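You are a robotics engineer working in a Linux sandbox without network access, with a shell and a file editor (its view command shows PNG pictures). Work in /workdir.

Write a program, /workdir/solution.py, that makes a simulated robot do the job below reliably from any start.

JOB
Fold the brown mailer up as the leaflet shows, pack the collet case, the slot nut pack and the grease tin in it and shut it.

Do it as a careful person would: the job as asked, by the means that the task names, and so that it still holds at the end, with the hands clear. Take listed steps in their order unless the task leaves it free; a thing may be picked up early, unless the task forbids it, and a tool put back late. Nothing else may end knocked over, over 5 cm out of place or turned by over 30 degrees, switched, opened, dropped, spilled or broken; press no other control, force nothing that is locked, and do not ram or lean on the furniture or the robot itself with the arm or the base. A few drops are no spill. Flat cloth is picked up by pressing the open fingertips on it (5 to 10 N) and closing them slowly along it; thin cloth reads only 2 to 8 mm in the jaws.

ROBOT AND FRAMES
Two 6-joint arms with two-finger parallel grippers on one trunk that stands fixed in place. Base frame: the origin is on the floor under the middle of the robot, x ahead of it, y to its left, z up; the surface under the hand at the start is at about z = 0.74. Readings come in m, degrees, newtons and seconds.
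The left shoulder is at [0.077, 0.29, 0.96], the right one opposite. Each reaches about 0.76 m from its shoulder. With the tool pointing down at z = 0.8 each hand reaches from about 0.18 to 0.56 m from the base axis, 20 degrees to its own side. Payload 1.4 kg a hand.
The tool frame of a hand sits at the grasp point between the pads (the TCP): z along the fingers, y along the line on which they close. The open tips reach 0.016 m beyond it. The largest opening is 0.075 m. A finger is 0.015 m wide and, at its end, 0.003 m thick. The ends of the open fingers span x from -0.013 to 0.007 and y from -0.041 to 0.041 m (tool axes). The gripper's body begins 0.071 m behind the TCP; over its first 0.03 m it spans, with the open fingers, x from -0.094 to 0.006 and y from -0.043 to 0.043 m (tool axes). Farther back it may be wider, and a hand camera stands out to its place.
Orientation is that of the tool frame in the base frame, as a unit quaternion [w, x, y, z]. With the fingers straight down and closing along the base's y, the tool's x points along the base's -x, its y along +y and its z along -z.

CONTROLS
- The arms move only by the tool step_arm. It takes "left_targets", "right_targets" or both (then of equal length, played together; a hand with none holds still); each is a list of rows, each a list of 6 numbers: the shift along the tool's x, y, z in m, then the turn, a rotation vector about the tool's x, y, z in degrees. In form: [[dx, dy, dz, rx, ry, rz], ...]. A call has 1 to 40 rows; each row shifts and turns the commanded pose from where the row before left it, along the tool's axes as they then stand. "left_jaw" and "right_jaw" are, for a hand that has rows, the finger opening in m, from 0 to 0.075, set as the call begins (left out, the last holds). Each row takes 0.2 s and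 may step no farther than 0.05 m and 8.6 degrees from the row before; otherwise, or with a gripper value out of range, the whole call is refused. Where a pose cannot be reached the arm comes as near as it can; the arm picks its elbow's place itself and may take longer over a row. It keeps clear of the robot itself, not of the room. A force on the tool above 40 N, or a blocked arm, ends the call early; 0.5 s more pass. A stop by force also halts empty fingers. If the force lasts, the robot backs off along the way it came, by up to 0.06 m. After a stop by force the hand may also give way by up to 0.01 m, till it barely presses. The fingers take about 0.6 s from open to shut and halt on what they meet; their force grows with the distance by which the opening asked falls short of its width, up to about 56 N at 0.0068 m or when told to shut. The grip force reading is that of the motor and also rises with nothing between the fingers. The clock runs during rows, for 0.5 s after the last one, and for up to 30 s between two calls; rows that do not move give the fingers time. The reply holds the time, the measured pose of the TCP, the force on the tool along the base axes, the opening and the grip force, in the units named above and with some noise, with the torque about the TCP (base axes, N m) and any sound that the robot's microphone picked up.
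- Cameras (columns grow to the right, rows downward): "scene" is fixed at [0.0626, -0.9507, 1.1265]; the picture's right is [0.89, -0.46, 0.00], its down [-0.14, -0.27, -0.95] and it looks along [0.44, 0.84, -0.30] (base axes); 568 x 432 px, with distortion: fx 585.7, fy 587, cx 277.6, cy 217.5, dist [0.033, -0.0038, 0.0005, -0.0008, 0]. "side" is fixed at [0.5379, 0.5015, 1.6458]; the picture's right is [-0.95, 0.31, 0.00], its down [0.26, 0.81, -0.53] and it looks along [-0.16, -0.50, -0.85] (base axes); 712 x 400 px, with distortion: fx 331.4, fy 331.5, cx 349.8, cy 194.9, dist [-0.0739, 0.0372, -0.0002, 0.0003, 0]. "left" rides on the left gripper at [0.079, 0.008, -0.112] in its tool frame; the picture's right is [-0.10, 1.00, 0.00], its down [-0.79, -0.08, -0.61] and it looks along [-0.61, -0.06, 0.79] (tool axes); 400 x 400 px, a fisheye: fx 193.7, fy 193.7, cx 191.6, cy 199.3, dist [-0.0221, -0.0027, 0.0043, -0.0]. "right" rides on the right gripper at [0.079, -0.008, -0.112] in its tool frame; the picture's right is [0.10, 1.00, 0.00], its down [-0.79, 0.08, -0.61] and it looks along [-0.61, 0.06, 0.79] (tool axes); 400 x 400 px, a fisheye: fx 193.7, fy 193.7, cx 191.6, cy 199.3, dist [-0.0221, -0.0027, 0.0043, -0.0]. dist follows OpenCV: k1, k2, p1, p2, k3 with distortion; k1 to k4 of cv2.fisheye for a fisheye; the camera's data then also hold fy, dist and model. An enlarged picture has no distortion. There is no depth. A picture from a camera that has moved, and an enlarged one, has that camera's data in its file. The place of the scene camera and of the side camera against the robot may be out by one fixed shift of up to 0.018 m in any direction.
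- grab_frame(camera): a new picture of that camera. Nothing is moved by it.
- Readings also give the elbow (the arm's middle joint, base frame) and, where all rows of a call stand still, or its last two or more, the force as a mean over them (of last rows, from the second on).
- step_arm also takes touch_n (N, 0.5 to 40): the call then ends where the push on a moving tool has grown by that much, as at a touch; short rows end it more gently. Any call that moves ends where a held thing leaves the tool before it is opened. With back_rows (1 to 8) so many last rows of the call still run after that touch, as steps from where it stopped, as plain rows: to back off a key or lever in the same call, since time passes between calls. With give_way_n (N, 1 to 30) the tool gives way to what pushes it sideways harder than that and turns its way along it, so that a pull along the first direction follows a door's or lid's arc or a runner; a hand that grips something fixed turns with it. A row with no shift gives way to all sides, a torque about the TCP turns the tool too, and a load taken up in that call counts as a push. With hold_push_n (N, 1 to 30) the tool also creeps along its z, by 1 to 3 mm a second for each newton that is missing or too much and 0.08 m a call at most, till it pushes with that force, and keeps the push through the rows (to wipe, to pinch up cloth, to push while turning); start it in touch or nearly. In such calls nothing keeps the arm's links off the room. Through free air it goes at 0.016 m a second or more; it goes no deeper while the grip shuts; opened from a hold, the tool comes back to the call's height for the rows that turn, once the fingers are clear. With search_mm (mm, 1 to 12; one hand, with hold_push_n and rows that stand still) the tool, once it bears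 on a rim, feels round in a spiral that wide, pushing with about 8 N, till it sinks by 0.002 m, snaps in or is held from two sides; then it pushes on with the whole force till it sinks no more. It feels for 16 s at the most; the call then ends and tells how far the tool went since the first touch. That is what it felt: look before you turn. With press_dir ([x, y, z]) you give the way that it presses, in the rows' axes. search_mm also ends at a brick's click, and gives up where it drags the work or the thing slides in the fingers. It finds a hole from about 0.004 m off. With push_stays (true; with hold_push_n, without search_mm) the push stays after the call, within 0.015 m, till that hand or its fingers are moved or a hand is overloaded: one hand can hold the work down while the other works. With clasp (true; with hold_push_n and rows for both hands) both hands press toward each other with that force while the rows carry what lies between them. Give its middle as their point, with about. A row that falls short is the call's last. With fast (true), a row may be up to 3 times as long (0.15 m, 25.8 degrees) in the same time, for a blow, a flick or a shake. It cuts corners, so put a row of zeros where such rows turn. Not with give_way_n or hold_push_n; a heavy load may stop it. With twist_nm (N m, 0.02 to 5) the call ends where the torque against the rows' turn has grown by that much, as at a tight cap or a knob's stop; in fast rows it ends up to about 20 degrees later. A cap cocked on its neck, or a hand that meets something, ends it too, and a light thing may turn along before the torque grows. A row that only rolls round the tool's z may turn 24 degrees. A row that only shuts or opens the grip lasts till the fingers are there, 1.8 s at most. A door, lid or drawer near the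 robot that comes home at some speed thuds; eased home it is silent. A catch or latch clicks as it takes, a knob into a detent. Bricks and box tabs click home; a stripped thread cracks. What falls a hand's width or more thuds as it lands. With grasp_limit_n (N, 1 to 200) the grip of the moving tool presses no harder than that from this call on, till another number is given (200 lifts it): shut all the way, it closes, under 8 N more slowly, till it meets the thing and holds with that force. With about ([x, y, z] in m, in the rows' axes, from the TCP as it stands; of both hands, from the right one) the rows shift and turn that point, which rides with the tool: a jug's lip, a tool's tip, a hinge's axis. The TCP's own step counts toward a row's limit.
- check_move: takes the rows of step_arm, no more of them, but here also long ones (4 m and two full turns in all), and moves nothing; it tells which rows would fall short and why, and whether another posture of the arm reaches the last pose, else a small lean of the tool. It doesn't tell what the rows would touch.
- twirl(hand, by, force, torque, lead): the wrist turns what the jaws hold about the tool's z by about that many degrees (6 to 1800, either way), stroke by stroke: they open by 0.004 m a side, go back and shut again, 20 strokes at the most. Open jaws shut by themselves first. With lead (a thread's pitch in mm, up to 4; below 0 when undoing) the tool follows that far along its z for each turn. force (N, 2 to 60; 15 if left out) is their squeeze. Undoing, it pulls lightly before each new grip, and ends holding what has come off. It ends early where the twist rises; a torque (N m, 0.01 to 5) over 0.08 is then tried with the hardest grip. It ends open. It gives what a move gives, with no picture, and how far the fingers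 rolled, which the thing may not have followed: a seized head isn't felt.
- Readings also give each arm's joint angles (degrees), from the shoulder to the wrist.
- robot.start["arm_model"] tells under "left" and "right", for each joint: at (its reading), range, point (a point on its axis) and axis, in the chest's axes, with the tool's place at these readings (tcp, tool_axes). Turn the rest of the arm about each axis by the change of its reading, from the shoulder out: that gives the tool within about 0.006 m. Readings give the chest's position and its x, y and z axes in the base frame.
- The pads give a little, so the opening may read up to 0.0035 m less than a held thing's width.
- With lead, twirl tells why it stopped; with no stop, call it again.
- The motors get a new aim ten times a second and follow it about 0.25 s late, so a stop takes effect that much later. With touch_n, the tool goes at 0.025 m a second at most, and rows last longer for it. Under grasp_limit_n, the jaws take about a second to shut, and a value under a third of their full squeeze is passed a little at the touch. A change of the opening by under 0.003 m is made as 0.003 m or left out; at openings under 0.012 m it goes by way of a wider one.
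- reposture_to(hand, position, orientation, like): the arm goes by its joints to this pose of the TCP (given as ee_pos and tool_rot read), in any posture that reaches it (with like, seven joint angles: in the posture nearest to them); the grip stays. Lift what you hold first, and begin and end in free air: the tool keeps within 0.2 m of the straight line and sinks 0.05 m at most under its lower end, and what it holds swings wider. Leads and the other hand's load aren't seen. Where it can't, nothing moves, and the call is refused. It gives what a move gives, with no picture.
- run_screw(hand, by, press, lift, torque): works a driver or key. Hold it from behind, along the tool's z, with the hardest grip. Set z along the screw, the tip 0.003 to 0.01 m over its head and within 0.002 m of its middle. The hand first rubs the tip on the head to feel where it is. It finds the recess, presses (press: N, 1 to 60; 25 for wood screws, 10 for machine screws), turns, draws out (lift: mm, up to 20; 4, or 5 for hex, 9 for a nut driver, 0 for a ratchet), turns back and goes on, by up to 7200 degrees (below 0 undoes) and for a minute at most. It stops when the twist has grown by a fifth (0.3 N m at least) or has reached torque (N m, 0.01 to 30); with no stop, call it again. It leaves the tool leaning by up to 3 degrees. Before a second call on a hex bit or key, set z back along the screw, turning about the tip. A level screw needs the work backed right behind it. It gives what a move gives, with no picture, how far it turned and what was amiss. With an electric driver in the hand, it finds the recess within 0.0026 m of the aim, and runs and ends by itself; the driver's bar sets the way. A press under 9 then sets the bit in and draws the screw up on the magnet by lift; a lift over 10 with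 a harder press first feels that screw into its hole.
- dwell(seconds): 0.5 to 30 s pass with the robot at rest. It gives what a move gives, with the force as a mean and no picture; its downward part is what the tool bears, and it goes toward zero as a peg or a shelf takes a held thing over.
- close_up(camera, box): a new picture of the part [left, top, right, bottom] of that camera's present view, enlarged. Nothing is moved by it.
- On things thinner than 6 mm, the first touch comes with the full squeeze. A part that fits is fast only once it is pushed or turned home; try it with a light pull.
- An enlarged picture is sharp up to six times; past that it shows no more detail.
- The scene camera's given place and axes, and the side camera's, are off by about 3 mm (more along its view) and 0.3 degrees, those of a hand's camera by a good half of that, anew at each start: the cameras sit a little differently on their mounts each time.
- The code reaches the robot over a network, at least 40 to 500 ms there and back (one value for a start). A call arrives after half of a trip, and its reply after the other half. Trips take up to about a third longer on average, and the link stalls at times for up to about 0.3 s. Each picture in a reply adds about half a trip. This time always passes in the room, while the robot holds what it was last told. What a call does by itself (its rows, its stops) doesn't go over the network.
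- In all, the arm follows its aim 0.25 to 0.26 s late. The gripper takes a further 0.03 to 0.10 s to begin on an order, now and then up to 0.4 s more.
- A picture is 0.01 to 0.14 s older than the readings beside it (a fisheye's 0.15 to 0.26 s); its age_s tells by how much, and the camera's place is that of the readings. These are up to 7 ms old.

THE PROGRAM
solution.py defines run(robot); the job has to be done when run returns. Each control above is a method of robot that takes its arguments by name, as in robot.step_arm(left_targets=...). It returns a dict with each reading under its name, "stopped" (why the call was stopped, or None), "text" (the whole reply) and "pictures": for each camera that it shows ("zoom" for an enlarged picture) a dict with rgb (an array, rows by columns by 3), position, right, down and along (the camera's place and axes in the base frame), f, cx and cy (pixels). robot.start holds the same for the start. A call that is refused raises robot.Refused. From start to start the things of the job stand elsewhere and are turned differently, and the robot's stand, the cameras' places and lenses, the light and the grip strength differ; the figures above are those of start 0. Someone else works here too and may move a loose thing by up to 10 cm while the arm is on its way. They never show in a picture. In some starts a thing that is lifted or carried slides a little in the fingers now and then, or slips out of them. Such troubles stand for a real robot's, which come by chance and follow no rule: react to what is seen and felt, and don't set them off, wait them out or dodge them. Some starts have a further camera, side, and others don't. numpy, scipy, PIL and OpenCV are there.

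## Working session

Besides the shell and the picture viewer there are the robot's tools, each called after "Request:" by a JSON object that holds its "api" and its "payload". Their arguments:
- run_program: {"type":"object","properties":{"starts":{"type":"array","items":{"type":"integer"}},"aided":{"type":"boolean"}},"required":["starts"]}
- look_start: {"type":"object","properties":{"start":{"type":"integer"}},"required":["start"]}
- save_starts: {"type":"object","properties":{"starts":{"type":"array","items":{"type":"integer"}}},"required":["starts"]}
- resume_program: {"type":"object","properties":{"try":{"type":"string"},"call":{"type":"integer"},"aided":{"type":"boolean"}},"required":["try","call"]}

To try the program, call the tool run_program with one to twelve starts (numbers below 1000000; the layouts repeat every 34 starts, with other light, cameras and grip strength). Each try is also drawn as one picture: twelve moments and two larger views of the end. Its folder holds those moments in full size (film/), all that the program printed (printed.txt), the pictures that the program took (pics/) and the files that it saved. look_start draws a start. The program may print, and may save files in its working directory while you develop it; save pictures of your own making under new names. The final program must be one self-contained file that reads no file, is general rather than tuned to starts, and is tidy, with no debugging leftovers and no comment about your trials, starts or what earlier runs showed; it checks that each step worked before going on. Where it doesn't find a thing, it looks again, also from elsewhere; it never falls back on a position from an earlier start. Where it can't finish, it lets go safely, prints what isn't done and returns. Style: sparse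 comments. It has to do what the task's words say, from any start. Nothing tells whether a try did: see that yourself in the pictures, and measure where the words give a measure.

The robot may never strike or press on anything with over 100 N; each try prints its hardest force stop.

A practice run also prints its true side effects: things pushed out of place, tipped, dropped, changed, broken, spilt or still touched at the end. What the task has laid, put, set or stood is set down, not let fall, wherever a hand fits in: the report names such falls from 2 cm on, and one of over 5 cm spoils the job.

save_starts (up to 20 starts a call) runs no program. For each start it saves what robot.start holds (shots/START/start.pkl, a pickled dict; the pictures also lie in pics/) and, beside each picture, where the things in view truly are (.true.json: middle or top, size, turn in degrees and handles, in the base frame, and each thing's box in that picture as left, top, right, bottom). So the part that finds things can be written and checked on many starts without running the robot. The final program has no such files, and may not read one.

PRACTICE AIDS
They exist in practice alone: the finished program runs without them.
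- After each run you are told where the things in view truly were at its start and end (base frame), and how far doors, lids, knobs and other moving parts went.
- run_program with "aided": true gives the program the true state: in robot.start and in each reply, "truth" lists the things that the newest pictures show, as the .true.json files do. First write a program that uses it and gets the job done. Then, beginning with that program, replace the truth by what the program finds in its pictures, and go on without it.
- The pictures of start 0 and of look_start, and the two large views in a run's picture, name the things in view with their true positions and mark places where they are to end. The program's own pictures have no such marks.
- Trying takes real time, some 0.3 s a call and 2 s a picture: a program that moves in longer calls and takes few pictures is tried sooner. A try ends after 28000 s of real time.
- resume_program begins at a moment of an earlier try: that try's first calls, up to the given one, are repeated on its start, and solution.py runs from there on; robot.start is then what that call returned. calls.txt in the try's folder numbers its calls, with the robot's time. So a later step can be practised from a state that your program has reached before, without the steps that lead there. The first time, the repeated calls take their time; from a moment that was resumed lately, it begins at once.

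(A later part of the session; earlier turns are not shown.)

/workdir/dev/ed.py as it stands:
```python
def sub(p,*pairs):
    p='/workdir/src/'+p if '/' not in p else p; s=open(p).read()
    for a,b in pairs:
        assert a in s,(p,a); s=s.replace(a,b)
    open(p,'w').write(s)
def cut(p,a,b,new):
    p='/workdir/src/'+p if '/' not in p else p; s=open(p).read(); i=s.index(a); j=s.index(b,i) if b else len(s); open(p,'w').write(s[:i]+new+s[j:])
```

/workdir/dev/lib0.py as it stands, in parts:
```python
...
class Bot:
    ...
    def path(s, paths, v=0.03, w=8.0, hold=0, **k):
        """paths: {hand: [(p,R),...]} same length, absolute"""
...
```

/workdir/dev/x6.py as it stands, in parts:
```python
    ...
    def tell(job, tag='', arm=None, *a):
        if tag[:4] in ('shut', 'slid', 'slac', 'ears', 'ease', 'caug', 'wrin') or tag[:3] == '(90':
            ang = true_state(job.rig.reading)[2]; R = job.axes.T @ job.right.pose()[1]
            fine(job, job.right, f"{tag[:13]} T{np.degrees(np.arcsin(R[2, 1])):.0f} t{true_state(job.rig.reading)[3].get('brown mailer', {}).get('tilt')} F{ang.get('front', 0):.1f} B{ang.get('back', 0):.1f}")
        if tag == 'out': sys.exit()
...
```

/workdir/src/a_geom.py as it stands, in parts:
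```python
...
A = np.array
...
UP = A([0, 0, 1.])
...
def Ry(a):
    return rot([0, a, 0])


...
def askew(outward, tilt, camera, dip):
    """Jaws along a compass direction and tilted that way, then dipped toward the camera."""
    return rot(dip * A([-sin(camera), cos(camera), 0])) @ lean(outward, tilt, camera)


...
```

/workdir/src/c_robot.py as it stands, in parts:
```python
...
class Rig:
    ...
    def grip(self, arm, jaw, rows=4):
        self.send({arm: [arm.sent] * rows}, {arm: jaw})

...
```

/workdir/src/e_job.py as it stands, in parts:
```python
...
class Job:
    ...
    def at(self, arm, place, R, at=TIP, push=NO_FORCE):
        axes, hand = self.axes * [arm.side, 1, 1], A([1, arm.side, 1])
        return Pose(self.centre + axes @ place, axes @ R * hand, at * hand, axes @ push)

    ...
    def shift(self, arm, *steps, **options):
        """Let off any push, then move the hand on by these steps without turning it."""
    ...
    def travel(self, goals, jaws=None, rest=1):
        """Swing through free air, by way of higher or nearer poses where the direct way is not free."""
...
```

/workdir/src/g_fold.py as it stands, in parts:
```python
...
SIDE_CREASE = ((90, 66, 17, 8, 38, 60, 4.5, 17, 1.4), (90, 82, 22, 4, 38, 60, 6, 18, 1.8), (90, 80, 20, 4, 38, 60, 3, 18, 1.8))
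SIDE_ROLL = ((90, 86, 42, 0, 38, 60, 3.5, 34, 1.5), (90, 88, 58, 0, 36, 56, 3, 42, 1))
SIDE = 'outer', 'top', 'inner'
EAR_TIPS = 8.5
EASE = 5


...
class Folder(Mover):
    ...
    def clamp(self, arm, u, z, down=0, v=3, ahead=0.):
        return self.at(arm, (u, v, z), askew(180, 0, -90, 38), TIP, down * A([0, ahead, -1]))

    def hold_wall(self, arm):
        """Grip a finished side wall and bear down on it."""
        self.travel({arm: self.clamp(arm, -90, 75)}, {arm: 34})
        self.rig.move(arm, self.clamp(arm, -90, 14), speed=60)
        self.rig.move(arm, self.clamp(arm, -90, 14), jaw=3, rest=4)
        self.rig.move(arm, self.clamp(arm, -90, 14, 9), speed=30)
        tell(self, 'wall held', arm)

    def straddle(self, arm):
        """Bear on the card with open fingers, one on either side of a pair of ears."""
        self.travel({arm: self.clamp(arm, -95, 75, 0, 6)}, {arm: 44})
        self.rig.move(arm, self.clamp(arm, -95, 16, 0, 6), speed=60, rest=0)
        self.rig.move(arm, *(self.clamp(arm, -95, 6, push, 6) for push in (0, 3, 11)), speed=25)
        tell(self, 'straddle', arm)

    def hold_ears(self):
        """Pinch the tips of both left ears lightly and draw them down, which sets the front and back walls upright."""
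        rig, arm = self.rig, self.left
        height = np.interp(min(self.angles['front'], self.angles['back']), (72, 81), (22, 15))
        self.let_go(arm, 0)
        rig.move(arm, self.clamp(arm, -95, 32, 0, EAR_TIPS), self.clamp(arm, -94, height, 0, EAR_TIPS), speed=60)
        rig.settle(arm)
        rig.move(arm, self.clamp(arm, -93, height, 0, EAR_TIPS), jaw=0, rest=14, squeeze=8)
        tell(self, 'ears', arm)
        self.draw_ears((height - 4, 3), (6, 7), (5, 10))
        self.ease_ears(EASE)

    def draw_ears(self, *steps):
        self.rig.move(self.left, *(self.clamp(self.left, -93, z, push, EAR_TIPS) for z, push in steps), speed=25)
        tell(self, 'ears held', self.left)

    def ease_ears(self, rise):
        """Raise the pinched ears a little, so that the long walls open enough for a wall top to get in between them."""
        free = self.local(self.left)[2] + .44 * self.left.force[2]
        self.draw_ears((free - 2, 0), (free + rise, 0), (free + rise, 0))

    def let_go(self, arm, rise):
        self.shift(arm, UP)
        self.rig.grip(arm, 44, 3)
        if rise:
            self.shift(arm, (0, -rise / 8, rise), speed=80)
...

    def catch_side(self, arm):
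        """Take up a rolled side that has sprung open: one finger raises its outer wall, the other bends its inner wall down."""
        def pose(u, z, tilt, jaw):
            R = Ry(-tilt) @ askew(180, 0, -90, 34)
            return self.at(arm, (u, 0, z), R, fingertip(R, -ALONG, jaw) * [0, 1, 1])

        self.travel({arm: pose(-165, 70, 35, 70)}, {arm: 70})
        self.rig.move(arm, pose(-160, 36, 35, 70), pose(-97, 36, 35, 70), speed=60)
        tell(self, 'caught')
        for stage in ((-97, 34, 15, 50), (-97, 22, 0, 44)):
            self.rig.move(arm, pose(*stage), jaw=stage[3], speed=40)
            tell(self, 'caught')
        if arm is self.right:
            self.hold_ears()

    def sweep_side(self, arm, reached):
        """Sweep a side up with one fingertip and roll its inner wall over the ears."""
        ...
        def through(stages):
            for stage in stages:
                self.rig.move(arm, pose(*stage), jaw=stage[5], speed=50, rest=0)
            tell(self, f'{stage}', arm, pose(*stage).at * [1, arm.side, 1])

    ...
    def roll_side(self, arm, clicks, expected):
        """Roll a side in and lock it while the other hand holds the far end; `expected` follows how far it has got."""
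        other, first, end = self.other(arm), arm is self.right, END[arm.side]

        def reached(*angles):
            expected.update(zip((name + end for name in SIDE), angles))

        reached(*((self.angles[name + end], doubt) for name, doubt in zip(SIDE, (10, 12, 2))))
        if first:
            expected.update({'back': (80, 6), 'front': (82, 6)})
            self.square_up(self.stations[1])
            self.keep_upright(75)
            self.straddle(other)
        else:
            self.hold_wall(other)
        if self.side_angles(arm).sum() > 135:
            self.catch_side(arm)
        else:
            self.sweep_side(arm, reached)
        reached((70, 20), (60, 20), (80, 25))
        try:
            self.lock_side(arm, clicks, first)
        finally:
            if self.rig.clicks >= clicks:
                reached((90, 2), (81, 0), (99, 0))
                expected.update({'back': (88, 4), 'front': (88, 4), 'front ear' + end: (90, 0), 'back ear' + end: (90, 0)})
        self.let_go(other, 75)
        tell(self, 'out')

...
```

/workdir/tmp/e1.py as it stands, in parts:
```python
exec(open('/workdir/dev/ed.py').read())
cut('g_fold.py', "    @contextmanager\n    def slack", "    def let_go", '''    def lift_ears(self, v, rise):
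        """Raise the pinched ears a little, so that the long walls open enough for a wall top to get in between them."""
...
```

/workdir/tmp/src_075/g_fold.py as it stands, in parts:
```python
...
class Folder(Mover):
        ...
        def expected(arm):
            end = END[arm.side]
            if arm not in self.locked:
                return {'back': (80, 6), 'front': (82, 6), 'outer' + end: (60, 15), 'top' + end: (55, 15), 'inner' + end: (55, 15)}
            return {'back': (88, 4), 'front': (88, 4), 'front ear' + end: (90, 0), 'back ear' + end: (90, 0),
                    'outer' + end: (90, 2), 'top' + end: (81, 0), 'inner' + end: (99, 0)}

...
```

Request:
{"api": "resume_program", "payload": {"try": "113_start124", "call": 198, "aided": true}}

```text
start 124: the program ran to its end; ended at 550 s after 51 calls; force stops 1, the hardest at 40 N; side effects: none; picture: runs/132_start124/film.png
truly, at the start (base frame, m): brown mailer middle [0.352, 0.064, 0.741], turned -93.0 degrees; collet case middle [0.297, -0.332, 0.75], turned 36.0 degrees; brown mailer inside top [0.356, 0.064, 0.743], turned -93.0 degrees; slot nut pack middle [0.28, -0.157, 0.751], turned -6.0 degrees; grease tin middle [0.47, 0.344, 0.749], turned 100.0 degrees; brown mailer left front ear middle [0.278, 0.181, 0.741], turned to -0.0 degrees (shut 90.0, open 0.0); brown mailer left outer wall middle [0.357, 0.184, 0.741], turned to -0.0 degrees (shut 90.0, open 0.0); brown mailer front wall middle [0.272, 0.068, 0.741], turned to 0.0 degrees (shut 90.0, open 0.0); brown mailer left wall top middle [0.358, 0.214, 0.741], turned to 0.0 degrees (shut 90.0, open 0.0); brown mailer left inner wall middle [0.36, 0.243, 0.741], turned to 0.0 degrees (shut 90.0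, open 0.0); brown mailer left back ear middle [0.436, 0.174, 0.741], turned to 0.0 degrees (shut 90.0, open 0.0); brown mailer back wall middle [0.432, 0.061, 0.741], turned to -0.0 degrees (shut 90.0, open 0.0); brown mailer right inner wall middle [0.344, -0.115, 0.741], turned to 0.0 degrees (shut 90.0, open 0.0); brown mailer right wall top middle [0.345, -0.085, 0.741], turned to 0.0 degrees (shut 90.0, open 0.0); brown mailer right outer wall middle [0.347, -0.055, 0.741], turned to -0.0 degrees (shut 90.0, open 0.0); brown mailer right front ear middle [0.268, -0.045, 0.741], turned to -0.0 degrees (shut 90.0, open 0.0)
truly, at the end (base frame, m): brown mailer middle [0.379, 0.096, 0.741], turned -88.0 degrees; collet case middle [0.297, -0.332, 0.75], turned 36.0 degrees; brown mailer inside top [0.383, 0.096, 0.743], turned -88.0 degrees; slot nut pack middle [0.263, -0.212, 0.751], turned 70.0 degrees; grease tin middle [0.528, 0.363, 0.749], turned 99.0 degrees; brown mailer right outer wall middle [0.382, 0.002, 0.768], turned to 89.6 degrees (shut 90.0, open 0.0); brown mailer right inner wall middle [0.381, 0.009, 0.77], turned to 101.3 degrees (shut 90.0, open 0.0); brown mailer right front ear middle [0.35, 0.005, 0.768], turned to 89.5 degrees (shut 90.0, open 0.0); brown mailer left front ear middle [0.344, 0.186, 0.768], turned to 86.4 degrees (shut 90.0, open 0.0); brown mailer left outer wall middle [0.374, 0.216, 0.741], turned to -0.0 degrees (shut 90.0, open 0.0); brown mailer right wall top middle [0.382, 0.005, 0.795], turned to 77.8 degrees (shut 90.0, open 0.0); brown mailer left back ear middle [0.408, 0.192, 0.768], turned to 77.8 degrees (shut 90.0, open 0.0); brown mailer right back ear middle [0.413, 0.007, 0.768], turned to 89.5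 degrees (shut 90.0, open 0.0); brown mailer left wall top middle [0.373, 0.245, 0.742], turned to 0.5 degrees (shut 90.0, open 0.0); brown mailer left inner wall middle [0.372, 0.275, 0.742], turned to 0.0 degrees (shut 90.0, open 0.0); brown mailer front wall middle [0.323, 0.094, 0.768], turned to 87.4 degrees (shut 90.0, open 0.0)
truly, parts that move: brown mailer left front ear turns from 90 (shut) to 0 (open) degrees: -0 at the start, -0 to 86.5 on the way, 86.4 at the end; brown mailer left outer wall turns from 90 (shut) to 0 (open) degrees: -0 at the start, -0.5 to 0.7 on the way, -0 at the end; brown mailer front wall turns from 90 (shut) to 0 (open) degrees: 0 at the start, 0 to 87.4 on the way, 87.4 at the end; brown mailer left wall top turns from 90 (shut) to 0 (open) degrees: 0 at the start, -0.1 to 0.5 on the way, 0.5 at the end; brown mailer left inner wall turns from 90 (shut) to 0 (open) degrees: 0 at the start, -0.2 to 0 on the way, 0 at the end; brown mailer left back ear turns from 90 (shut) to 0 (open) degrees: 0 at the start, 0 to 77.9 on the way, 77.8 at the end; brown mailer back wall turns from 90 (shut) to 0 (open) degrees: -0 at the start, -0 to 79.9 on the way, 79.8 at the end; brown mailer right inner wall turns from 90 (shut) to 0 (open) degrees: 0 at the start, 0 to 110.1 on the way, 101.3 at the end
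[248] wring 0 T-1 t0 F84.9 B84.3 at [-92  -1  16] Fz-13 w8.8 g52.1 | 90.2 80.2 100.3 tab -86.97 1.34 f85 b84
  [249] stopped: stopped in row 2 (right hand): the force on the tool passed its limit at 40 N (the readings are from after the
too many stops

DONE
```

```bash
cd /workdir; sed 's/  */ /g; s/ f[0-9]* b[0-9]*$//' runs/132_start124/log.txt | cut -c1-130 | head -50
```

```text
[222] (90, 38, 17, T14 t0 F82.5 B77.3 at [-89 -1 73] Fz-2 w50.0 g0.8 | 90.5 42.0 14.6 tab -42.47 89.16
[225] (90, 80, 20, T5 t0 F82.5 B78.5 at [-91 -2 53] Fz-1 w59.8 g0.2 | 85.0 76.4 25.1 tab -37.33 50.41
[227] (90, 88, 58, T0 t0 F82.5 B79.0 at [-89 -2 22] Fz-2 w56.0 g0.6 | 87.8 68.7 75.5 tab -55.51 14.40
===== 28 -24 14
[229] wring open T24 t0 F82.5 B79.6 at [-84 4 23] Fz1 w28.7 g1.3 | 88.1 64.4 86.4 tab -60.83 11.13
[231] wring -24 T22 t0 F82.5 B80.2 at [-88 0 18] Fz-12 w21.0 g46.3 | 88.6 66.6 97.1 tab -71.79 5.61
[232] wring -16 T14 t0 F82.5 B80.8 at [-90 1 18] Fz-16 w15.7 g31.7 | 89.1 69.4 101.4 tab -78.17 3.53
[233] wring -8 T6 t0 F82.5 B81.4 at [-92 2 17] Fz-14 w11.2 g50.6 | 89.5 70.1 105.9 tab -83.02 2.74
[234] wring 0 T-1 t0 F82.5 B81.4 at [-91 1 17] Fz-14 w8.8 g37.3 | 90.0 69.9 110.1 tab -86.81 2.54
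[235] wring 6 T-4 t0 F82.5 B81.9 at [-91 1 17] Fz-16 w9.5 g42.0 | 90.5 71.5 108.7 tab -86.93 2.30
[236] wring 12 T-9 t0 F82.6 B82.5 at [-91 1 17] Fz-15 w12.6 g51.9 | 90.5 75.1 105.2 tab -86.91 1.89
===== 28 -8 14
[238] wring open T8 t0 F82.6 B82.5 at [-88 4 20] Fz1 w30.4 g0.0 | 89.8 70.4 108.4 tab -85.66 2.52
[240] wring -8 T6 t0 F82.5 B82.5 at [-91 0 17] Fz-10 w11.2 g51.8 | 89.6 69.9 108.5 tab -85.30 2.61
[241] wring 0 T-1 t0 F82.6 B82.5 at [-91 0 17] Fz-16 w8.4 g52.2 | 90.4 71.1 109.1 tab -86.95 2.36
[242] wring 6 T-4 t0 F82.7 B82.5 at [-91 0 17] Fz-13 w9.1 g51.8 | 90.5 73.6 106.6 tab -86.86 2.06
[243] wring 12 T-9 t0 F82.8 B82.5 at [-92 0 16] Fz-15 w12.3 g51.9 | 90.5 79.0 101.4 tab -86.90 1.44
===== 28 -8 14
[245] wring open T8 t0 F82.8 B82.5 at [-89 3 19] Fz1 w30.4 g0.0 | 89.6 74.0 105.0 tab -85.72 2.13
[247] wring -8 T6 t0 F82.8 B82.5 at [-92 -1 16] Fz-10 w11.2 g51.7 | 89.5 76.0 103.0 tab -85.66 1.92
 [248] text: heard: click, click
[248] wring 0 T-1 t0 F84.9 B84.3 at [-92 -1 16] Fz-13 w8.8 g52.1 | 90.2 80.2 100.3 tab -86.97 1.34
 [249] stopped: stopped in row 2 (right hand): the force on the tool passed its limit at 40 N (the readings are from after the
too many stops
```

```bash
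cd /workdir; python3 - <<'E'
import sys; sys.path.insert(0,'dev')
from ed import *
cut('g_fold.py','    def hold_wall(self, arm):','    def catch_side','''    def hold_wall(self, arm):
        """Grip a finished side wall and bear down on it; returns the holding pose."""
        hold = self.clamp(arm, -90, 14, 9)
        self.travel({arm: self.clamp(arm, -90, 75)}, {arm: 34})
        self.rig.move(arm, self.clamp(arm, -90, 14), speed=60)
        self.rig.move(arm, self.clamp(arm, -90, 14), jaw=3, rest=4)
        self.rig.move(arm, hold, speed=30)
        tell(self, 'wall held', arm)
        return hold

    def straddle(self, arm):
        """Bear on the card with open fingers, one on either side of a pair of ears; returns the holding pose."""
        poses = [self.clamp(arm, -95, 6, push, 6) for push in (0, 3, 11)]
        self.travel({arm: self.clamp(arm, -95, 75, 0, 6)}, {arm: 44})
        self.rig.move(arm, self.clamp(arm, -95, 16, 0, 6), speed=60, rest=0)
        self.rig.move(arm, *poses, speed=25)
        tell(self, 'straddle', arm)
        return poses[-1]

    def let_go(self, arm):
        self.shift(arm, UP)
        self.rig.grip(arm, 44, 3)
        self.shift(arm, (0, -9, 75), speed=80)

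    def lock_side(self, arm, clicks, hold):
        """Wring a rolled side: each swing of the gripping hand drags the inner wall farther down, till both tabs click."""
        rig, other = self.rig, self.other(arm)

        def pose(tilt, down=0):
            return self.at(arm, (-89, -2, 28), Ry(tilt) @ askew(180, 0, -90, 38), A([0, 0, 7.]), -down * UP)

        def move(goal, speed=30, **options):
            """A stop also takes the push off the holding hand, which must press again."""
            with suppress(Trouble):
                if not other.push.any():
                    rig.move(other, hold, speed=25)
            with suppress(Trouble):
                rig.move(arm, goal, speed=speed, **options)

        move(self.clamp(arm, -80, 18), jaw=34, rest=2)
        for start in (-24, -8, -8, -8, -16, -8, -8):
            move(pose(start), jaw=30, rest=2)
            move(pose(start, 5), jaw=0, rest=4)
            for tilt in (-16, -8, -3, 2, 7, 11):
                if tilt >= start and rig.clicks < clicks and arm.width > 7:
                    move(pose(tilt, 14), 15)
                    tell(self, f'wring {tilt}', arm)
            missed = arm.width < 7
            with suppress(Trouble):
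                rig.grip(arm, 30)
            if rig.clicks >= clicks or missed:
                break
        move(self.clamp(arm, -89, 18), jaw=60, rest=2)
        move(self.clamp(arm, -89, 75), 60)

''')
sub('g_fold.py',("""            tell(self, 'caught')
        if arm is self.right:
            self.hold_ears()
""","""            tell(self, 'caught')
"""),
("""        if arm is self.right:
            self.hold_ears()
        through(SIDE_CREASE)
        through(SIDE_ROLL)""","""        for stages in (SIDE_CREASE, SIDE_ROLL):
            with suppress(Trouble):
                through(stages)"""),
("EAR_TIPS = 8.5\nEASE = 5\n",""),
("""            self.straddle(other)
        else:
            self.hold_wall(other)
""","""        hold = self.straddle(other) if first else self.hold_wall(other)
"""),
("""        reached((70, 20), (60, 20), (80, 25))
        try:
            self.lock_side(arm, clicks, first)
        finally:
            if self.rig.clicks >= clicks:
                reached((90, 2), (81, 0), (99, 0))
                expected.update({'back': (88, 4), 'front': (88, 4), 'front ear' + end: (90, 0), 'back ear' + end: (90, 0)})
        self.let_go(other, 75)
""","""        self.lock_side(arm, clicks, hold)
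        reached((70, 20), (60, 20), (80, 25))
        if self.rig.clicks >= clicks:
            reached((90, 2), (81, 0), (99, 0))
            expected.update({'back': (87, 4), 'front': (87, 4), 'front ear' + end: (90, 0), 'back ear' + end: (90, 0)})
        self.let_go(other)
"""))
E
grep -n "let_go" src/*.py; cat src/h_pack.py src/f_move.py
```

```text
src/g_fold.py:247:    def let_go(self, arm):
src/g_fold.py:345:        self.let_go(other)
src/i_close.py:63:        def let_go(arm):
src/i_close.py:82:        let_go(L)
src/i_close.py:85:        let_go(R)


# ---------------------------------------------------------------- packing
class Packer(Folder):
    def over_berth(self, thing, height, u=None, back=0, push=0):
        R = self.axes @ Ry(thing.tilt) @ askew(180, 0, -90, DIP)
        place = self.centre + self.axes @ (thing.berth[0] if u is None else u, thing.berth[1] - back, height)
        return Pose(place, R, self.grasp(thing, place, 0, DIP).at, -push * UP)

    def stow(self, thing):
        """Fetch a thing and set it down in its berth."""
        held = self.pick_up(thing, (DIP,), self.arms, 45)
        if not held:
            return self.park(thing, self.work_area, self.work_area)
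        rig, arm, floor = self.rig, held[0], 3 + thing.size[1] / 2 * abs(sin(thing.tilt))
        try:
            self.travel({arm: self.over_berth(thing, 50, -190 * arm.side, 12)})
            self.carry(arm, thing, self.over_berth(thing, 78, -160 * arm.side, 12), self.over_berth(thing, 76, back=12),
                       self.over_berth(thing, 62, back=3), self.over_berth(thing, 40), speed=70)
        except Trouble as trouble:
            print(f'carrying the {thing.name}: {trouble}')
            with suppress(Trouble):
                rig.move(arm, self.over_berth(thing, 80, -190 * arm.side, 12), speed=60)
            self.put_down(arm, thing, DIP)
            return self.find(thing, arm)
        with suppress(Trouble):
            rig.settle(arm)
            rig.move(arm, self.over_berth(thing, floor + 10), speed=50, rest=0)
            rig.move(arm, self.over_berth(thing, floor), self.over_berth(thing, floor, push=3), speed=25)
        tell(self, 'down', arm, self.over_berth(thing, 0).at * [1, arm.side, 1])
        rig.move(arm, self.over_berth(thing, floor), jaw=thing.size[1] + 6, rest=3)
        rig.move(arm, self.over_berth(thing, 40), self.over_berth(thing, 70, back=8), speed=60, rest=0)
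        rig.move(arm, self.over_berth(thing, 90, -190 * arm.side, 20))
        thing.place = None

    def pack(self):
        for thing in self.things:
            self.attempt(f'packing the {thing.name}', lambda: self.stow(thing), None, lambda: thing.place is None, 5)
            tell(self, str(where(self)))


# ---------------------------------------------------------------- making room and bringing the mailer round
DIP = 26
BITE = 11
# Places on the flat mailer's edge that a fingertip can push, with the edge's outward direction.
EDGES = [(s * u, v, 90 - s * (90 - normal)) for s in (1, -1) for u, v, normal in (
    (204.2, 0, 0), (140, 76, 0), (140, -76, 0), (125.8, 171, 0), (128, 95.5, 60), (128, -95.5, -60), (104, 196.7, 70),
    (50, -106.6, -90), (40, 257.3, 90))]
# Where the fingers come low while folding.
LANES = [(s * u, v) for s in (1, -1) for u, v in ((235, -25), (235, 35), (170, -75), (170, 60), (160, 170), (0, 260), (110, 260))]


def clasps():
    """Pairs of edge places that face each other, with the direction from the first to the second and the edges' own."""
    for *a, out_a in EDGES:
        for *b, out_b in EDGES:
            way = np.degrees(np.arctan2(b[1] - a[1], b[0] - a[0]))
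            skews = wrap(A([out_a + 180, out_b]) - way)
            if abs(skews).max() < 24 and a != b:
                yield A([(*a, 0), (*b, 0)]), way, skews


def distance_to(states, spots):
    """For each cell of the table, how far it is from the mailer in these states and from fingers at these spots."""
    free = np.ones(GRID.shape[:2], 'u1')
    for state in states:
        for outline in np.split(rims(state)[0], CUTS):
            cv2.fillPoly(free, [cells(outline)[:, ::-1].copy()], 0)
    for spot in spots:
        cv2.circle(free, cells(spot)[::-1].tolist(), 35 // CELL, 0, -1)
    return cv2.distanceTransform(free, cv2.DIST_L2, 5) * CELL


class Station:
    """Where the mailer may lie for a step: ranges of x and y, and spheres round it (u, v, z, radius) that must clear the room."""

    def __init__(self, bench, xs, ys, outposts, wish):
        self.bench, self.outposts = bench, A(outposts, float)
        self.xs, self.ys = np.maximum(xs, bench.near + 85), np.minimum(ys, bench.left - 250)
        places = [A([x, y, -90]) for x in np.linspace(*self.xs, 5) for y in np.linspace(*self.ys, 12)]
        self.goal = max(places, key=lambda place: self.room(place) - np.linalg.norm((place[:2] - wish[:2]) * (.3, .06)))

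    def room(self, state):
        centres = self.outposts[:, :3] @ Rz(state[2]).T + (*state[:2], 0)
        return min((self.bench.room(centres) - self.outposts[:, 3]).min(), 22)

    def suits(self, state):
        x, y, yaw = state[:3]
        return (self.xs[0] - 5 < x < self.xs[1] + 9 and self.ys[0] - 18 < y < self.ys[1] + 10 and abs(yaw + 90) < 4.5
                and self.room(state) > self.room(self.goal) - 9)


class Mover(Job):
    def find(self, thing, arm=None):
        """Make sure where a thing lies: from where the arm stands, else in the last views, else by looking around."""
        def seen(views):
            if thing.refine(views, allowed):
                return True
            thing.search(views, allowed)
            return thing.refine(views, allowed)

        last, allowed = thing.place, self.bench.on_table(GRID) & (self.bench.off_leaflet(GRID) > 5)
        if seen([self.look(arm)] if arm else self.views):
            return
        targets = [(x, y, 0) for y in (-250, 300, 0, -450) for x in (400, 520)]
        for target in targets if last is None else [last, *targets]:
            hand = self.left if target[1] > self.centre[1] else self.right
            poses = [self.sight(hand, target, *sight) for sight in SIGHTS]
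            pose = max(poses, key=lambda pose: min(self.ease(hand, pose, floor=60), 25))
            if self.ease(hand, pose, floor=60) > 10:
                self.travel({self.other(hand): self.rest(self.other(hand))})
                self.travel({hand: pose}, rest=2)
                if seen([self.look(hand)]):
                    return
        raise Trouble(f'the {thing.name} is not to be found')

    def grasp(self, thing, place, heading, dip, height=0, push=0):
        """Jaws across a thing, the camera toward `heading`; the tool point is the middle of its underside."""
        R = askew(heading - 90, 0, heading, dip)
        at = TIP + R.T @ Rz(heading) @ A([(-15 - thing.berth[1]) * dip / DIP, 0, BITE - thing.size[2]])
        return Pose(place + UP * height, R, at, -push * UP)

    def grasp_ease(self, arm, thing, place, heading, dip):
        others = [other for other in self.things if other is not thing and other.place is not None]
        low = self.ease(arm, self.grasp(thing, place, heading, dip), jaw=thing.size[1] + 22, things=others)
        return low if low < 0 else min(low, self.ease(arm, self.grasp(thing, place, heading, dip, 60)))

    def best_grasp(self, thing, dips, arms):
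        """The arm, heading and dip that take a thing most freely, and how freely."""
        headings = range(60, 301, 20) if thing.round else (thing.yaw % 360, (thing.yaw + 180) % 360)
        options = [(arm, heading, dip) for arm in arms for heading in headings for dip in dips]
        ease, _, best = max((min(self.grasp_ease(arm, thing, thing.place, heading, dip), 22) - abs(dip - DIP) / 12 - abs(heading - 180) / 90
                             + arm.side * (thing.place[1] - 30) / 80, -k, (arm, heading, dip)) for k, (arm, heading, dip) in enumerate(options))
        return best, self.grasp_ease(best[0], thing, thing.place, *best[1:])

    def holds(self, arm, thing):
        return thing.size[1] - 4 < arm.width < thing.size[1] + 3

    def carry(self, arm, thing, *waypoints, **options):
        if self.holds(arm, thing):
            self.rig.move(arm, *waypoints, **options)
        if not self.holds(arm, thing):
            raise Trouble(f'the {thing.name} is not in the hand')

    def pick_up(self, thing, dips, arms, height):
        """Look at a thing from close by, take it and lift it; returns arm, heading and dip, or None if no grasp is free."""
        for _ in range(8):
            (arm, heading, dip), ease = self.best_grasp(thing, dips, arms)
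            if ease < 3:
                return None
            place, yaw, opening = thing.place, thing.yaw, thing.size[1] + 22
            self.travel({self.other(arm): self.rest(self.other(arm))})
            self.travel({arm: self.grasp(thing, place, heading, dip, 60)}, {arm: opening}, rest=2)
            self.find(thing, arm)
            turn = 0 if thing.round else wrap(2 * (thing.yaw - yaw)) / 2
            if np.linalg.norm(thing.place - place) > 15 or abs(turn) > 15:
                continue
            place, heading = thing.place, heading + turn
            with suppress(Trouble):
                self.rig.move(arm, self.grasp(thing, place, heading, dip, 28), speed=60, rest=0)
                self.rig.settle(arm)
                self.rig.move(arm, self.grasp(thing, place, heading, dip), speed=30)
                self.rig.grip(arm, thing.size[1] - 4.5, 5)
                self.carry(arm, thing, self.grasp(thing, place, heading, dip, height), speed=60)
                return arm, heading, dip
            self.rig.grip(arm, 75)
            self.rig.move(arm, self.grasp(thing, place, heading, dip, 70), speed=60, rest=2)
            self.find(thing, arm)
        raise Trouble(f'the {thing.name} cannot be picked up')

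    def put_down(self, arm, thing, dip):
        """Lower a thing to the table where it is, if the hand still has it, and lift the hand."""
        at, (p, R) = self.grasp(thing, UP, 0, dip).at, arm.pose(arm.goal)
        thing.place, thing.yaw = (p + R @ at) * (1, 1, 0), np.degrees(np.arctan2(R[1, 0], R[0, 0]))
        if self.holds(arm, thing):
            low = Pose(thing.place, R, at)
            with suppress(Trouble):
                self.rig.move(arm, low, Pose(thing.place, R, at, -3 * UP), speed=25)
            self.rig.move(arm, low, jaw=thing.size[1] + 16, rest=3)
        self.rig.move(arm, Pose(thing.place + UP * 60, R, at), speed=60, rest=2)

    def park(self, thing, now, later):
        """Set a thing down where it is out of the way now and, if it can be, later as well."""
        held = self.pick_up(thing, (DIP, 38, 12, 0, -15), self.arms, 40)
        if not held:
            raise Trouble(f'the {thing.name} is out of reach')
        arm, heading, dip = held
        start, apart = thing.place, np.full(now.shape, 130.)
        for other in self.things:
            if other is not thing and other.place is not None:
                apart = np.minimum(apart, np.linalg.norm(GRID - other.place, axis=2))
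        merit = np.minimum(later, 75) + apart / 3 - np.linalg.norm(GRID - start, axis=2) / 25 + np.minimum(self.bench.room(GRID), 130) / 6
        merit[(now < thing.radius + 18) | (apart < 85) | ~self.bench.on_table(GRID, thing.radius + 15)] = -np.inf
        spots, merit = GRID[::4, ::4].reshape(-1, 3), merit[::4, ::4].ravel()
        order = np.argsort(-merit)[:np.isfinite(merit).sum()]
        choices = ((spot, turn, bow) for spot in spots[order] for turn in (180, 180 - 35 * arm.side, 180 - 70 * arm.side, 180 + 35 * arm.side)
                   if min(self.grasp_ease(arm, thing, spot, turn, d) for d in (dip, DIP)) > 14 for bow in (0, 50, 100))
        for spot, turn, bow in choices:
            way = [self.grasp(thing, start + (spot - start) * s - ALONG * bow * sin(180 * s ** .6), heading + (turn - heading) * s, dip, 40)
                   for s in np.linspace(0, 1, 10)[1:]]
            if min(self.ease(arm, pose, jaw=thing.size[1]) for pose in way) > 2 and self.bench.room(A([pose.place for pose in way])).min() > thing.radius:
                break
        else:
            spot, turn, way = start, heading, [self.grasp(thing, start, heading, dip, 40)]
        with suppress(Trouble):
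            self.carry(arm, thing, *way, self.grasp(thing, spot, turn, dip, 12), speed=90, rest=0)
        self.put_down(arm, thing, dip)
        self.find(thing, arm)
        if spot is start:
            raise Trouble(f'there is no room to put the {thing.name} aside')

    def clear(self, now, later):
        """Move aside whatever lies in the area needed now; True if anything had to be moved."""
        moved = False
        for _ in range(8):
            blocking = [thing for thing in self.things if now[tuple(cells(thing.place))] < thing.radius + 6]
            if not blocking:
                return moved
            self.park(max(blocking, key=lambda thing: self.best_grasp(thing, (DIP, 12), self.arms)[1]), now, later)
            moved = True
        raise Trouble('the things cannot be got out of the way')

    def span(self):
        """Jaw opening for sliding the mailer: narrower once the lid stands, to keep the hands off its wings."""
        return 44 if self.angles['back'] > 30 else 75

    def pad(self, arm, clasp, state, dip, gap=0, height=0, down=0., squeeze=0., pull=NO_FORCE):
        """The outer finger's pad against the flat mailer's edge."""
        (spots, way, skews), axes, k = clasp, Rz(state[2]), self.arms.index(arm)
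        R = Rz(skews[k]) @ askew(way + 90 + 90 * arm.side, np.degrees(9.2 / self.span()), way - 90, dip)
        inward = arm.side * unit(spots[1] - spots[0])
        place = (*state[:2], height) + axes @ (spots[k] - inward * gap) - ALONG * max(height - 10, 0) / 3
        return Pose(place, axes @ R, fingertip(R, -inward, self.span()), axes @ inward * squeeze + pull - down * UP)

    def stroke(self, clasp, path):
        """How far along a path this clasp can take the mailer, and each hand's dip."""
        def reach(arm, dip):
            for k, state in enumerate(path):
                pose = self.pad(arm, clasp, state, dip, 8)
                if abs(wrap(state[2] + clasp[1] + 90)) > 48 or not self.bench.on_table(pose.place, 12) or self.ease(arm, pose) < 9:
                    return k
            return len(path)

        best = [max((reach(arm, dip), -dip) for dip in (3, 14, 26)) for arm in self.arms]
        return min(best)[0] - 1, [-dip for _, dip in best]

    def routes(self, goal):
        """Ways to the goal on which the mailer clears the leaflet and the wall, the shortest first."""
        def middle(state):
            return A([*(state[:2] + (Rz(state[2]) @ MIDDLE)[:2]), state[2]])

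        def room(path):
            return min(self.bench.room(outline @ Rz(yaw).T + (x, y, 0)).min() for x, y, yaw in path)

        outline, start, end = rims(flat(0, 0, 0))[0][::4], middle(self.state), middle(goal)
        end[2] = start[2] + wrap(end[2] - start[2])
        turns = [start[:2], end[:2], *((x, end[1] + y) for x in np.minimum((400, 440), self.bench.wall - 238) for y in (-40, 0, 40, 80, 120))]
        ways = [[start, end], *([start, (*turn, start[2]), (*turn, end[2]), end] for turn in turns)]
        ways += [[start, (*turn, (start[2] + end[2]) / 2), end] for turn in turns[2:]]
        paths = []
        for way in map(A, ways):
            path = [start]
            for a, b in zip(way, way[1:]):
                path += list(np.linspace(a, b, 1 + int(np.ceil(np.linalg.norm((b - a) / (25, 25, 7)))))[1:])
            paths.append(A([(*(point[:2] - (Rz(point[2]) @ MIDDLE)[:2]), point[2]) for point in path]))
        least = min(room(paths[0][[0, -1]]) - 2, 10)
        return sorted((path for path in paths if room(path) > least), key=len)

    def plan(self, goal):
        """The strokes that bring the mailer to its goal: each a clasp, the dips and a path."""
        plans = []
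        for path in self.routes(goal):
            strokes = []
            while len(path) > 1:
                _, (steps, dips), clasp = max(((found[0] - abs(clasp[2]).max() / 10 - 5 * self.slips.count(clasp[0].tolist()) + 3 * (found[0] == len(path) - 1), found, clasp) for clasp in clasps()
                                               for found in [self.stroke(clasp, path)]), key=lambda choice: (choice[1][0] > 0, choice[0]))
                if steps < 1:
                    break
                strokes.append((clasp, dips, path[:steps + 1]))
                path = path[steps:]
            else:
                plans.append(strokes)
                if len(strokes) == 1 or len(plans) == 3:
                    break
        if not plans:
            raise Trouble('the mailer cannot be brought within reach')
        return min(plans, key=len)

    def drag(self, clasp, dips, path):
        """Clasp the flat mailer between two finger pads and slide it along a path."""
        def hands(state, *how, pulls=(NO_FORCE, NO_FORCE)):
            return {arm: self.pad(arm, clasp, state, dip, *how, pull=pull) for arm, dip, pull in zip(self.arms, dips, pulls)}

        def through(*stages, **options):
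            return self.rig.lines({arm: [stage[arm] for stage in stages] for arm in self.arms}, **options)

        here, end = path[0], path[-1]
        self.travel(hands(here, 9, 45), {arm: self.span() for arm in self.arms})
        through(hands(here, 9, 10), rest=0)
        through(hands(here, 9, 0), hands(here, 9, 0, 3), speed=25)
        through(hands(here, 0, 0, 3, 2), hands(here, 0, 0, 2, 6), speed=25)
        for k, (a, b) in enumerate(zip(path, path[1:])):
            tips = [arm.point(pose.at) for arm, pose in hands(a).items()]
            tell(self, f'span {np.linalg.norm(tips[1] - tips[0]) - np.linalg.norm(clasp[0][1] - clasp[0][0]):.0f} z {tips[0][2]:.1f} {tips[1][2]:.1f}') if k < 2 else 0
            if np.linalg.norm(tips[1] - tips[0]) < np.linalg.norm(clasp[0][1] - clasp[0][0]) - 32:
                raise Trouble('a finger slips off the edge')
            steps = (*(b - a)[:2], 0) + clasp[0] @ (Rz(b[2]) - Rz(a[2])).T
            through(hands(b, 0, 0, 1, 6, pulls=[.8 * step / (np.linalg.norm(step) + 2) for step in steps]), speed=60, rest=0)
            self.locate(np.r_[b, self.state[3:]])
        through(hands(end, 0, 0, .8, 5), hands(end, 0, 2, 0, 1), hands(end, 10, 4), hands(end, 14, 45), speed=50)

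    def choose_stations(self):
        """Where the mailer is to lie while its long walls are raised, for its ears and sides, and for packing."""
        first = Station(self.bench, (376, 388), (20, 75), ((126, 202, 86, 22), (235, 60, 20, 10), (140, 105, 0, 5), (77, 257, 0, 0)), (384, 35))
        second = Station(self.bench, (362, 386), (20, 135), ((274, 85, 58, 22), (335, 22, 42, 22), (356, 35, 179, 52), (374, 15, 171, 52)), first.goal)
        third = Station(self.bench, (390, 394), (20, 70), ((228, 23, 72, 22), (283, 73, 176, 26), (308, 23, 212, 52)), (392, 35))
        self.stations = first, second, third

    def square_up(self, station):
        """Slide the mailer, one or both long walls raised, by the ends of its flat sides."""
        def slide():
            count = 2 + int(np.linalg.norm((self.state[:3] - station.goal) / (25, 25, 7)))
            self.drag((A([(-204.2, 0, 0), (204.2, 0, 0)]), 0, (0, 0)), (3, 3), np.linspace(self.state[:3], station.goal, count))

        if all(abs(self.angles['outer' + end]) + abs(self.angles['top' + end] + self.angles['inner' + end]) < 7 for end in 'LR'):
            self.attempt('squaring the mailer up', slide, {wall: (self.angles[wall], 4) for wall in ('back', 'front')},
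                         lambda: station.suits(self.state), 2, needed=False)

    def arrange(self):
        """Bring the mailer before the robot with its lid away from it, and put the things out of the way."""
        self.choose_stations()
        goal, second = (station.goal for station in self.stations[:2])
        lanes = [(x, y, 0) + Rz(yaw) @ (u, v, 0) for x, y, yaw in (goal, second) for u, v in LANES]
        for _ in range(20):
            for thing in self.things:
                self.find(thing)
            if self.stations[0].suits(self.state):
                self.work_area = distance_to([self.state, flat(*second)], lanes)
                if not self.clear(self.work_area, self.work_area):
                    return
                self.inspect()
                continue
            strokes = self.plan(goal)
            areas = [([flat(*state) for state in path], [self.pad(arm, clasp, state, 0, 8).place for state in path for arm in self.arms])
                     for clasp, _, path in strokes]
            later = distance_to(sum((area[0] for area in areas), [flat(*second)]), sum((area[1] for area in areas), lanes))
            if self.clear(distance_to(*areas[0]), later):
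                self.inspect()
                continue
            clasp, dips, path = strokes[0]
            try:
                self.drag(clasp, dips, path)
            except Trouble as trouble:
                print(f'sliding the mailer: {trouble}')
                self.back_off()
            self.inspect()
            if (abs(wrap(self.state[:3] - path[-1])) > (20, 20, 8)).any():
                self.slips.append(clasp[0].tolist())
        raise Trouble('the mailer cannot be brought into place')
```

```bash
cd /workdir; sed -n '215,$p' src/d_vision.py; cat src/j_main.py
```

```text
def plan_view(views, images, height=0):
    """The sum of one image of each view, as seen from above at that height."""
    return sum(view.sample(image, view.pixels(GRID + UP * height)) for view, image in zip(views, images))


def find_flat_mailer(views):
    seen = np.pad(plan_view(views, [view.card * 1. - view.mat for view in views]), 55).astype('f4')
    best = -np.inf, None
    for yaw in range(0, 360, 6):
        state = np.r_[0, 0, yaw, np.zeros(len(CREASES))]
        shape = np.zeros((111, 111), 'f4')
        for outline in np.split(rims(state)[0], CUTS):
            cv2.fillPoly(shape, [(outline[:, 1::-1] / CELL + 55.5).astype('i4')], 1)
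        shape -= .5 * (cv2.dilate(shape, np.ones((9, 9))) - shape)
        match = cv2.matchTemplate(seen, shape, cv2.TM_CCORR)
        if match.max() > best[0]:
            state[:2] = GRID.reshape(-1, 3)[match.argmax(), :2]
            best = match.max(), state
    return best[1]


class Bench:
    """The table's edges, the wall behind it, and the leaflet that leans back on its stand."""
    SHEET = A([(193 * up, y, 265 * up) for up in np.linspace(0, 1, 33) for y in np.linspace(-420, 0, 42)])

    def __init__(self, views):
        mat = plan_view(views, [view.mat for view in views]) > .3 + .1 * len(views)
        x, y, _ = GRID[cv2.morphologyEx(mat.astype('u1'), cv2.MORPH_OPEN, np.ones((5, 5))) > 0].T
        if len(x) < 2000:
            raise Trouble('the table is not in sight')
        self.near, self.wall = np.percentile(x, (.3, 99.7))
        self.right, self.left = np.percentile(y, (.1, 99.8))
        paper = [view.colours['white'] + .4 * view.card - view.green for view in views]

        def score(place):
            sheet, normal, total = self.SHEET @ Rz(place[2]).T + (*place[:2], 0), Rz(place[2]) @ (-.81, 0, .59), 0
            for view, image in zip(views, paper):
                rays = sheet - view.eye
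                total += view.sample(image, view.pixels(sheet)) @ (abs(rays @ normal) / (np.linalg.norm(rays, axis=1) + 30) ** 3)
            return total

        first = max(((self.wall - depth, y, 0) for depth in (280, 220) for y in range(-450, 100, 60)), key=score)
        place = climb(score, first, (24, 24, 8))[0]
        self.corner, self.axes = A([*place[:2], 0]), Rz(place[2])

    def off_leaflet(self, points):
        depth, along, z = np.moveaxis((points - self.corner) @ self.axes, -1, 0)
        outside = A([(.73 * z - depth) * .81, abs(along + 210) - 210, z - 270])
        return np.linalg.norm(np.maximum(outside, 0), axis=0) + np.minimum(outside.max(0), 0)

    def room(self, points):
        """Distance of each point from the leaflet, the wall, and the door frame past the table's left end."""
        depth, short = self.wall - points[..., 0], self.left + 45 - points[..., 1]
        door = np.hypot(np.maximum(depth - 120, 0), np.maximum(short, 0))
        return np.minimum.reduce([self.off_leaflet(points), depth, door])

    def on_table(self, points, margin=0):
        x, y = points[..., 0], points[..., 1]
        return (x > self.near + margin) & (x < self.wall - margin) & (y < self.left - margin) & (y > self.right + margin)


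class Thing:
    """One of the things to pack: its looks, where it lies, and its berth in the mailer."""

    def __init__(self, name, colour, size, berth, tilt):
        self.name, self.colour, self.size, self.berth, self.tilt = name, colour, A(size, float), berth, tilt
        self.round = size[0] == size[1]
        self.radius = size[0] / 2 if self.round else np.hypot(*size[:2]) / 2
        self.place, self.yaw = None, 0.
        outline = [(cos(a), sin(a)) for a in range(0, 360, 20)] if self.round else [(1, 1), (-1, 1), (-1, -1), (1, -1)]
        self.corners = A([(x / 2, y / 2, z) for z in (1, .66 * self.round) for x, y in outline]) * self.size

    def points(self):
        top = self.corners[:len(self.corners) // 2]
        return np.linspace(top, np.roll(top, 1, 0), 1 if self.round else 6).reshape(-1, 3) * (1, 1, .7) @ Rz(self.yaw).T + self.place

    def outline(self, view, x, y, yaw, scale=1.):
        return cv2.convexHull(view.pixels(self.corners * (scale, scale, 1) @ Rz(yaw).T + (x, y, 0)).astype('f4'))[:, 0]

    def search(self, views, allowed):
        """Roughly where its colour shows as a patch of its own size, if anywhere."""
        def share(image, width):
            return cv2.blur(image, (width // CELL, width // CELL))

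        def seen(images):
            return plan_view(views, images, self.size[2])

        bright = seen([view.green | view.card | np.any(list(view.colours.values()), 0) for view in views]) + .3
        own, blue = (seen([view.colours[colour] for view in views]) / bright for colour in (self.colour, 'blue'))
        score = share(own, 45) - share(own, 105) - (self.colour != 'blue') * 3 * share(blue, 55)
        score[~allowed] = 0
        self.place = GRID.reshape(-1, 3)[score.argmax()] if score.max() > .07 else None

    def refine(self, views, allowed):
        """Fit its outline; False if it is not where it was thought to be."""
        if self.place is None:
            return False
        images = [np.any(list(view.colours.values()), 0) + 1. * view.colours[self.colour] - 2 * (view.mat | view.card) for view in views]

        def score(x):
            return sum(view.overlap(image, [self.outline(view, *x)]) for view, image in zip(views, images))

        turns = (0,) if self.round else (0, 45, 90, 135)
        x, best = max((climb(score, (*self.place[:2], self.yaw + turn), (8, 8, 0 if self.round else 16), 5) for turn in turns), key=lambda fit: fit[1])
        own, around = (sum(v.overlap(v.colours[self.colour], [self.outline(v, *x, scale)]) for v in views) for scale in (1, 1.7))
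        other = sum(v.overlap(v.mat | v.card, [self.outline(v, *x)]) for v in views)
        if own < 20 or own < 1.5 * other or around > 1.7 * own or not allowed[tuple(cells(A([*x[:2], 0])))]:
            return False
        self.place, self.yaw = A([*x[:2], 0]), x[2]
        return True


def run(robot):
    job = Closer(robot)
    steps = {'finding the mailer': job.survey, 'bringing it into place': job.arrange, 'raising the front wall': job.fold_front,
             'raising the back wall': job.fold_back, 'folding the ears in': job.fold_ears, 'rolling the side walls in': job.fold_sides,
             'packing the things': job.pack, 'shutting the lid': job.shut}
    try:
        for what, step in list(steps.items()):
            step()
            del steps[what]
        print('The mailer is folded, packed and shut.')
    except (Trouble, robot.Refused) as trouble:
        print(f'Stopped: {trouble}. Not done: {", ".join(steps)}.')
        with suppress(Trouble, robot.Refused):
            job.back_off()
```

```bash
cd /workdir; grep -l -E "left the tool|not in the hand" runs/*/log.txt runs/*/printed.txt 2>/dev/null | sed 's/runs.//; s/\/.*//' | sort -u | tr '\n' ' '; echo; for r in 113_start127 113_start130 113_start133 113_start106 113_start107; do grep -H -B2 -A3 -E "left the tool|not in the hand" runs/$r/log.txt | sed 's/runs.//; s/.log.txt//; s/  */ /g' | cut -c1-150; done | head -40; grep -A14 "saved w" runs/113_start127/log.txt | cut -c1-200
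```

```text
020_start9 042_start9 047_start9 049_start9 058_start9 060_start9 061_start9 073_start9 074_start8 076_start40 076_start73 076_start79 082_start41 087_start41 090_start41 093_start68 093_start69 093_start72 101_start85 112_start100 113_start107 113_start130 113_start133 125_start124 130_start124 131_start124 
113_start130-[65] seen [368.7 135.7 17.2] err [-3.3 -0.3 -0.3] 
113_start130-[68] collet [ 405. -128.] err [-5. 0.] 0
113_start130: [73] stopped: stopped in row 5 (right hand): the held thing left the tool; the commanded pose is now the measured one
113_start130-[76] collet [ 398.5 -125.5] err [-3.5 -0.5] 0
113_start130-[83] collet [ 397.5 -125.5] err [-4.5 -0.5] 0
113_start130-[92] collet [ 298.5 -428.5] err [-7.5 1.5] 1
113_start133-[425] seen [392.3 34.4 -90.1] err [-9.7 3.4 0.8] 
113_start133-[428] collet [ 318.5 -492. ] err [-0.5 2. ] 0
113_start133: [435] stopped: stopped in row 5 (right hand): the held thing left the tool; the commanded pose is now the measured one
113_start133-[438] collet [ 318. -495.] err [-1. 3.] 1
113_start133-[445] collet [ 318.5 -495.5] err [-0.5 2.5] 0
113_start133: [454] stopped: stopped in row 17 (right hand): the held thing left the tool; the commanded pose is now the measured one
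113_start133:carrying the collet case: stopped in row 17 (right hand): the held thing left the tool; the commanded pose is now the measured one
113_start133-[457] collet [ 374. -161.1] err [-7. 3.9] 1
113_start133-[465] seen [392.4 34.5 -90.1] err [-9.6 3.5 0.8] 
113_start133-[468] collet [ 374.5 -162.1] err [-6.5 2.9] 1
--
113_start133-[486] {'coll': ([50, -3, 13], 0), 'slot': ([383, -93, 11], 0), 'grea': ([-463, -119, 9], 0)} | 402,31 y-90.9 t0 
113_start133-[489] slot n [ 298.5 -348.5] err [-4.5 1.5] 2
113_start133: [494] stopped: stopped in row 5 (right hand): the held thing left the tool; the commanded pose is now the measured one
113_start133-[497] slot n [ 295.5 -373.5] err [-4.5 1.5] 2
113_start133-[504] slot n [ 296.5 -372. ] err [-3.5 3. ] -0
113_start133-[514] down at [50 -4 5] F [ 1 2 -6] w37.4 | 402,31 y-91.2 t0 
113_start107-[377] {'coll': ([50, -4, 13], 0), 'slot': ([-48, -6, 14], 0), 'grea': ([-371, -132, 9], 0)} | 397,29 y-90.3 t0 
113_start107-[380] grease [257.5 402. ] err [-9.5 1. ] 0
113_start107: [388] stopped: stopped in row 15 (left hand): the held thing left the tool; the commanded pose is now the measured one
113_start107:carrying the grease tin: stopped in row 15 (left hand): the held thing left the tool; the commanded pose is now the measured one
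113_start107-[393] grease [367.2 235.6] err [-7.8 3.6] 0
113_start107-[401] seen [393. 32.9 -89.9] err [-4. 3.9 0.4] lid=1/4
113_start107-[404] grease [366.2 235.1] err [-8.8 3.1] 0
== saved w at call 352 t=732
[355] collet [ 220.  -343.5] err [-2.   4.5] 1
[365] collet [ 239.  -345.5] err [-1.   2.5] 0
[368] seen [393.4  35.3 -89.9] err [-1.6  3.3  0.1] 
[371] collet [ 240.  -342.5] err [0.  5.5] 1
  [376] text: right hand short: row 4 (row 4: the arm would meet the robot's body; short by 0.003 m and 0.0 degrees)
[379] collet [ 239.5 -342.5] err [-0.5  5.5] 0
[384] collet [ 240. -343.] err [0. 5.] 1
[393] down at [-51  -4   4] F [-1  1 -3] w41.4 | 395,32 y-90.0 t0 back=89
[399] seen [393.3  36.  -89.8] err [-1.7  4.   0.2] 
[399] {'coll': ([51, -4, 13], 0), 'slot': ([238, -142, 11], 0), 'grea': ([-248, -157, 9], 0)} | 395,32 y-90.0 t0 
[402] slot n [ 251.5 -202.5] err [-1.5  3.5] 1
[414] slot n [ 242. -228.] err [-0.  3.] 0
[417] seen [393.9  35.4 -90. ] err [-1.1  3.4 -0. ] 
[420] slot n [ 241. -228.] err [-1.  3.] 0
```

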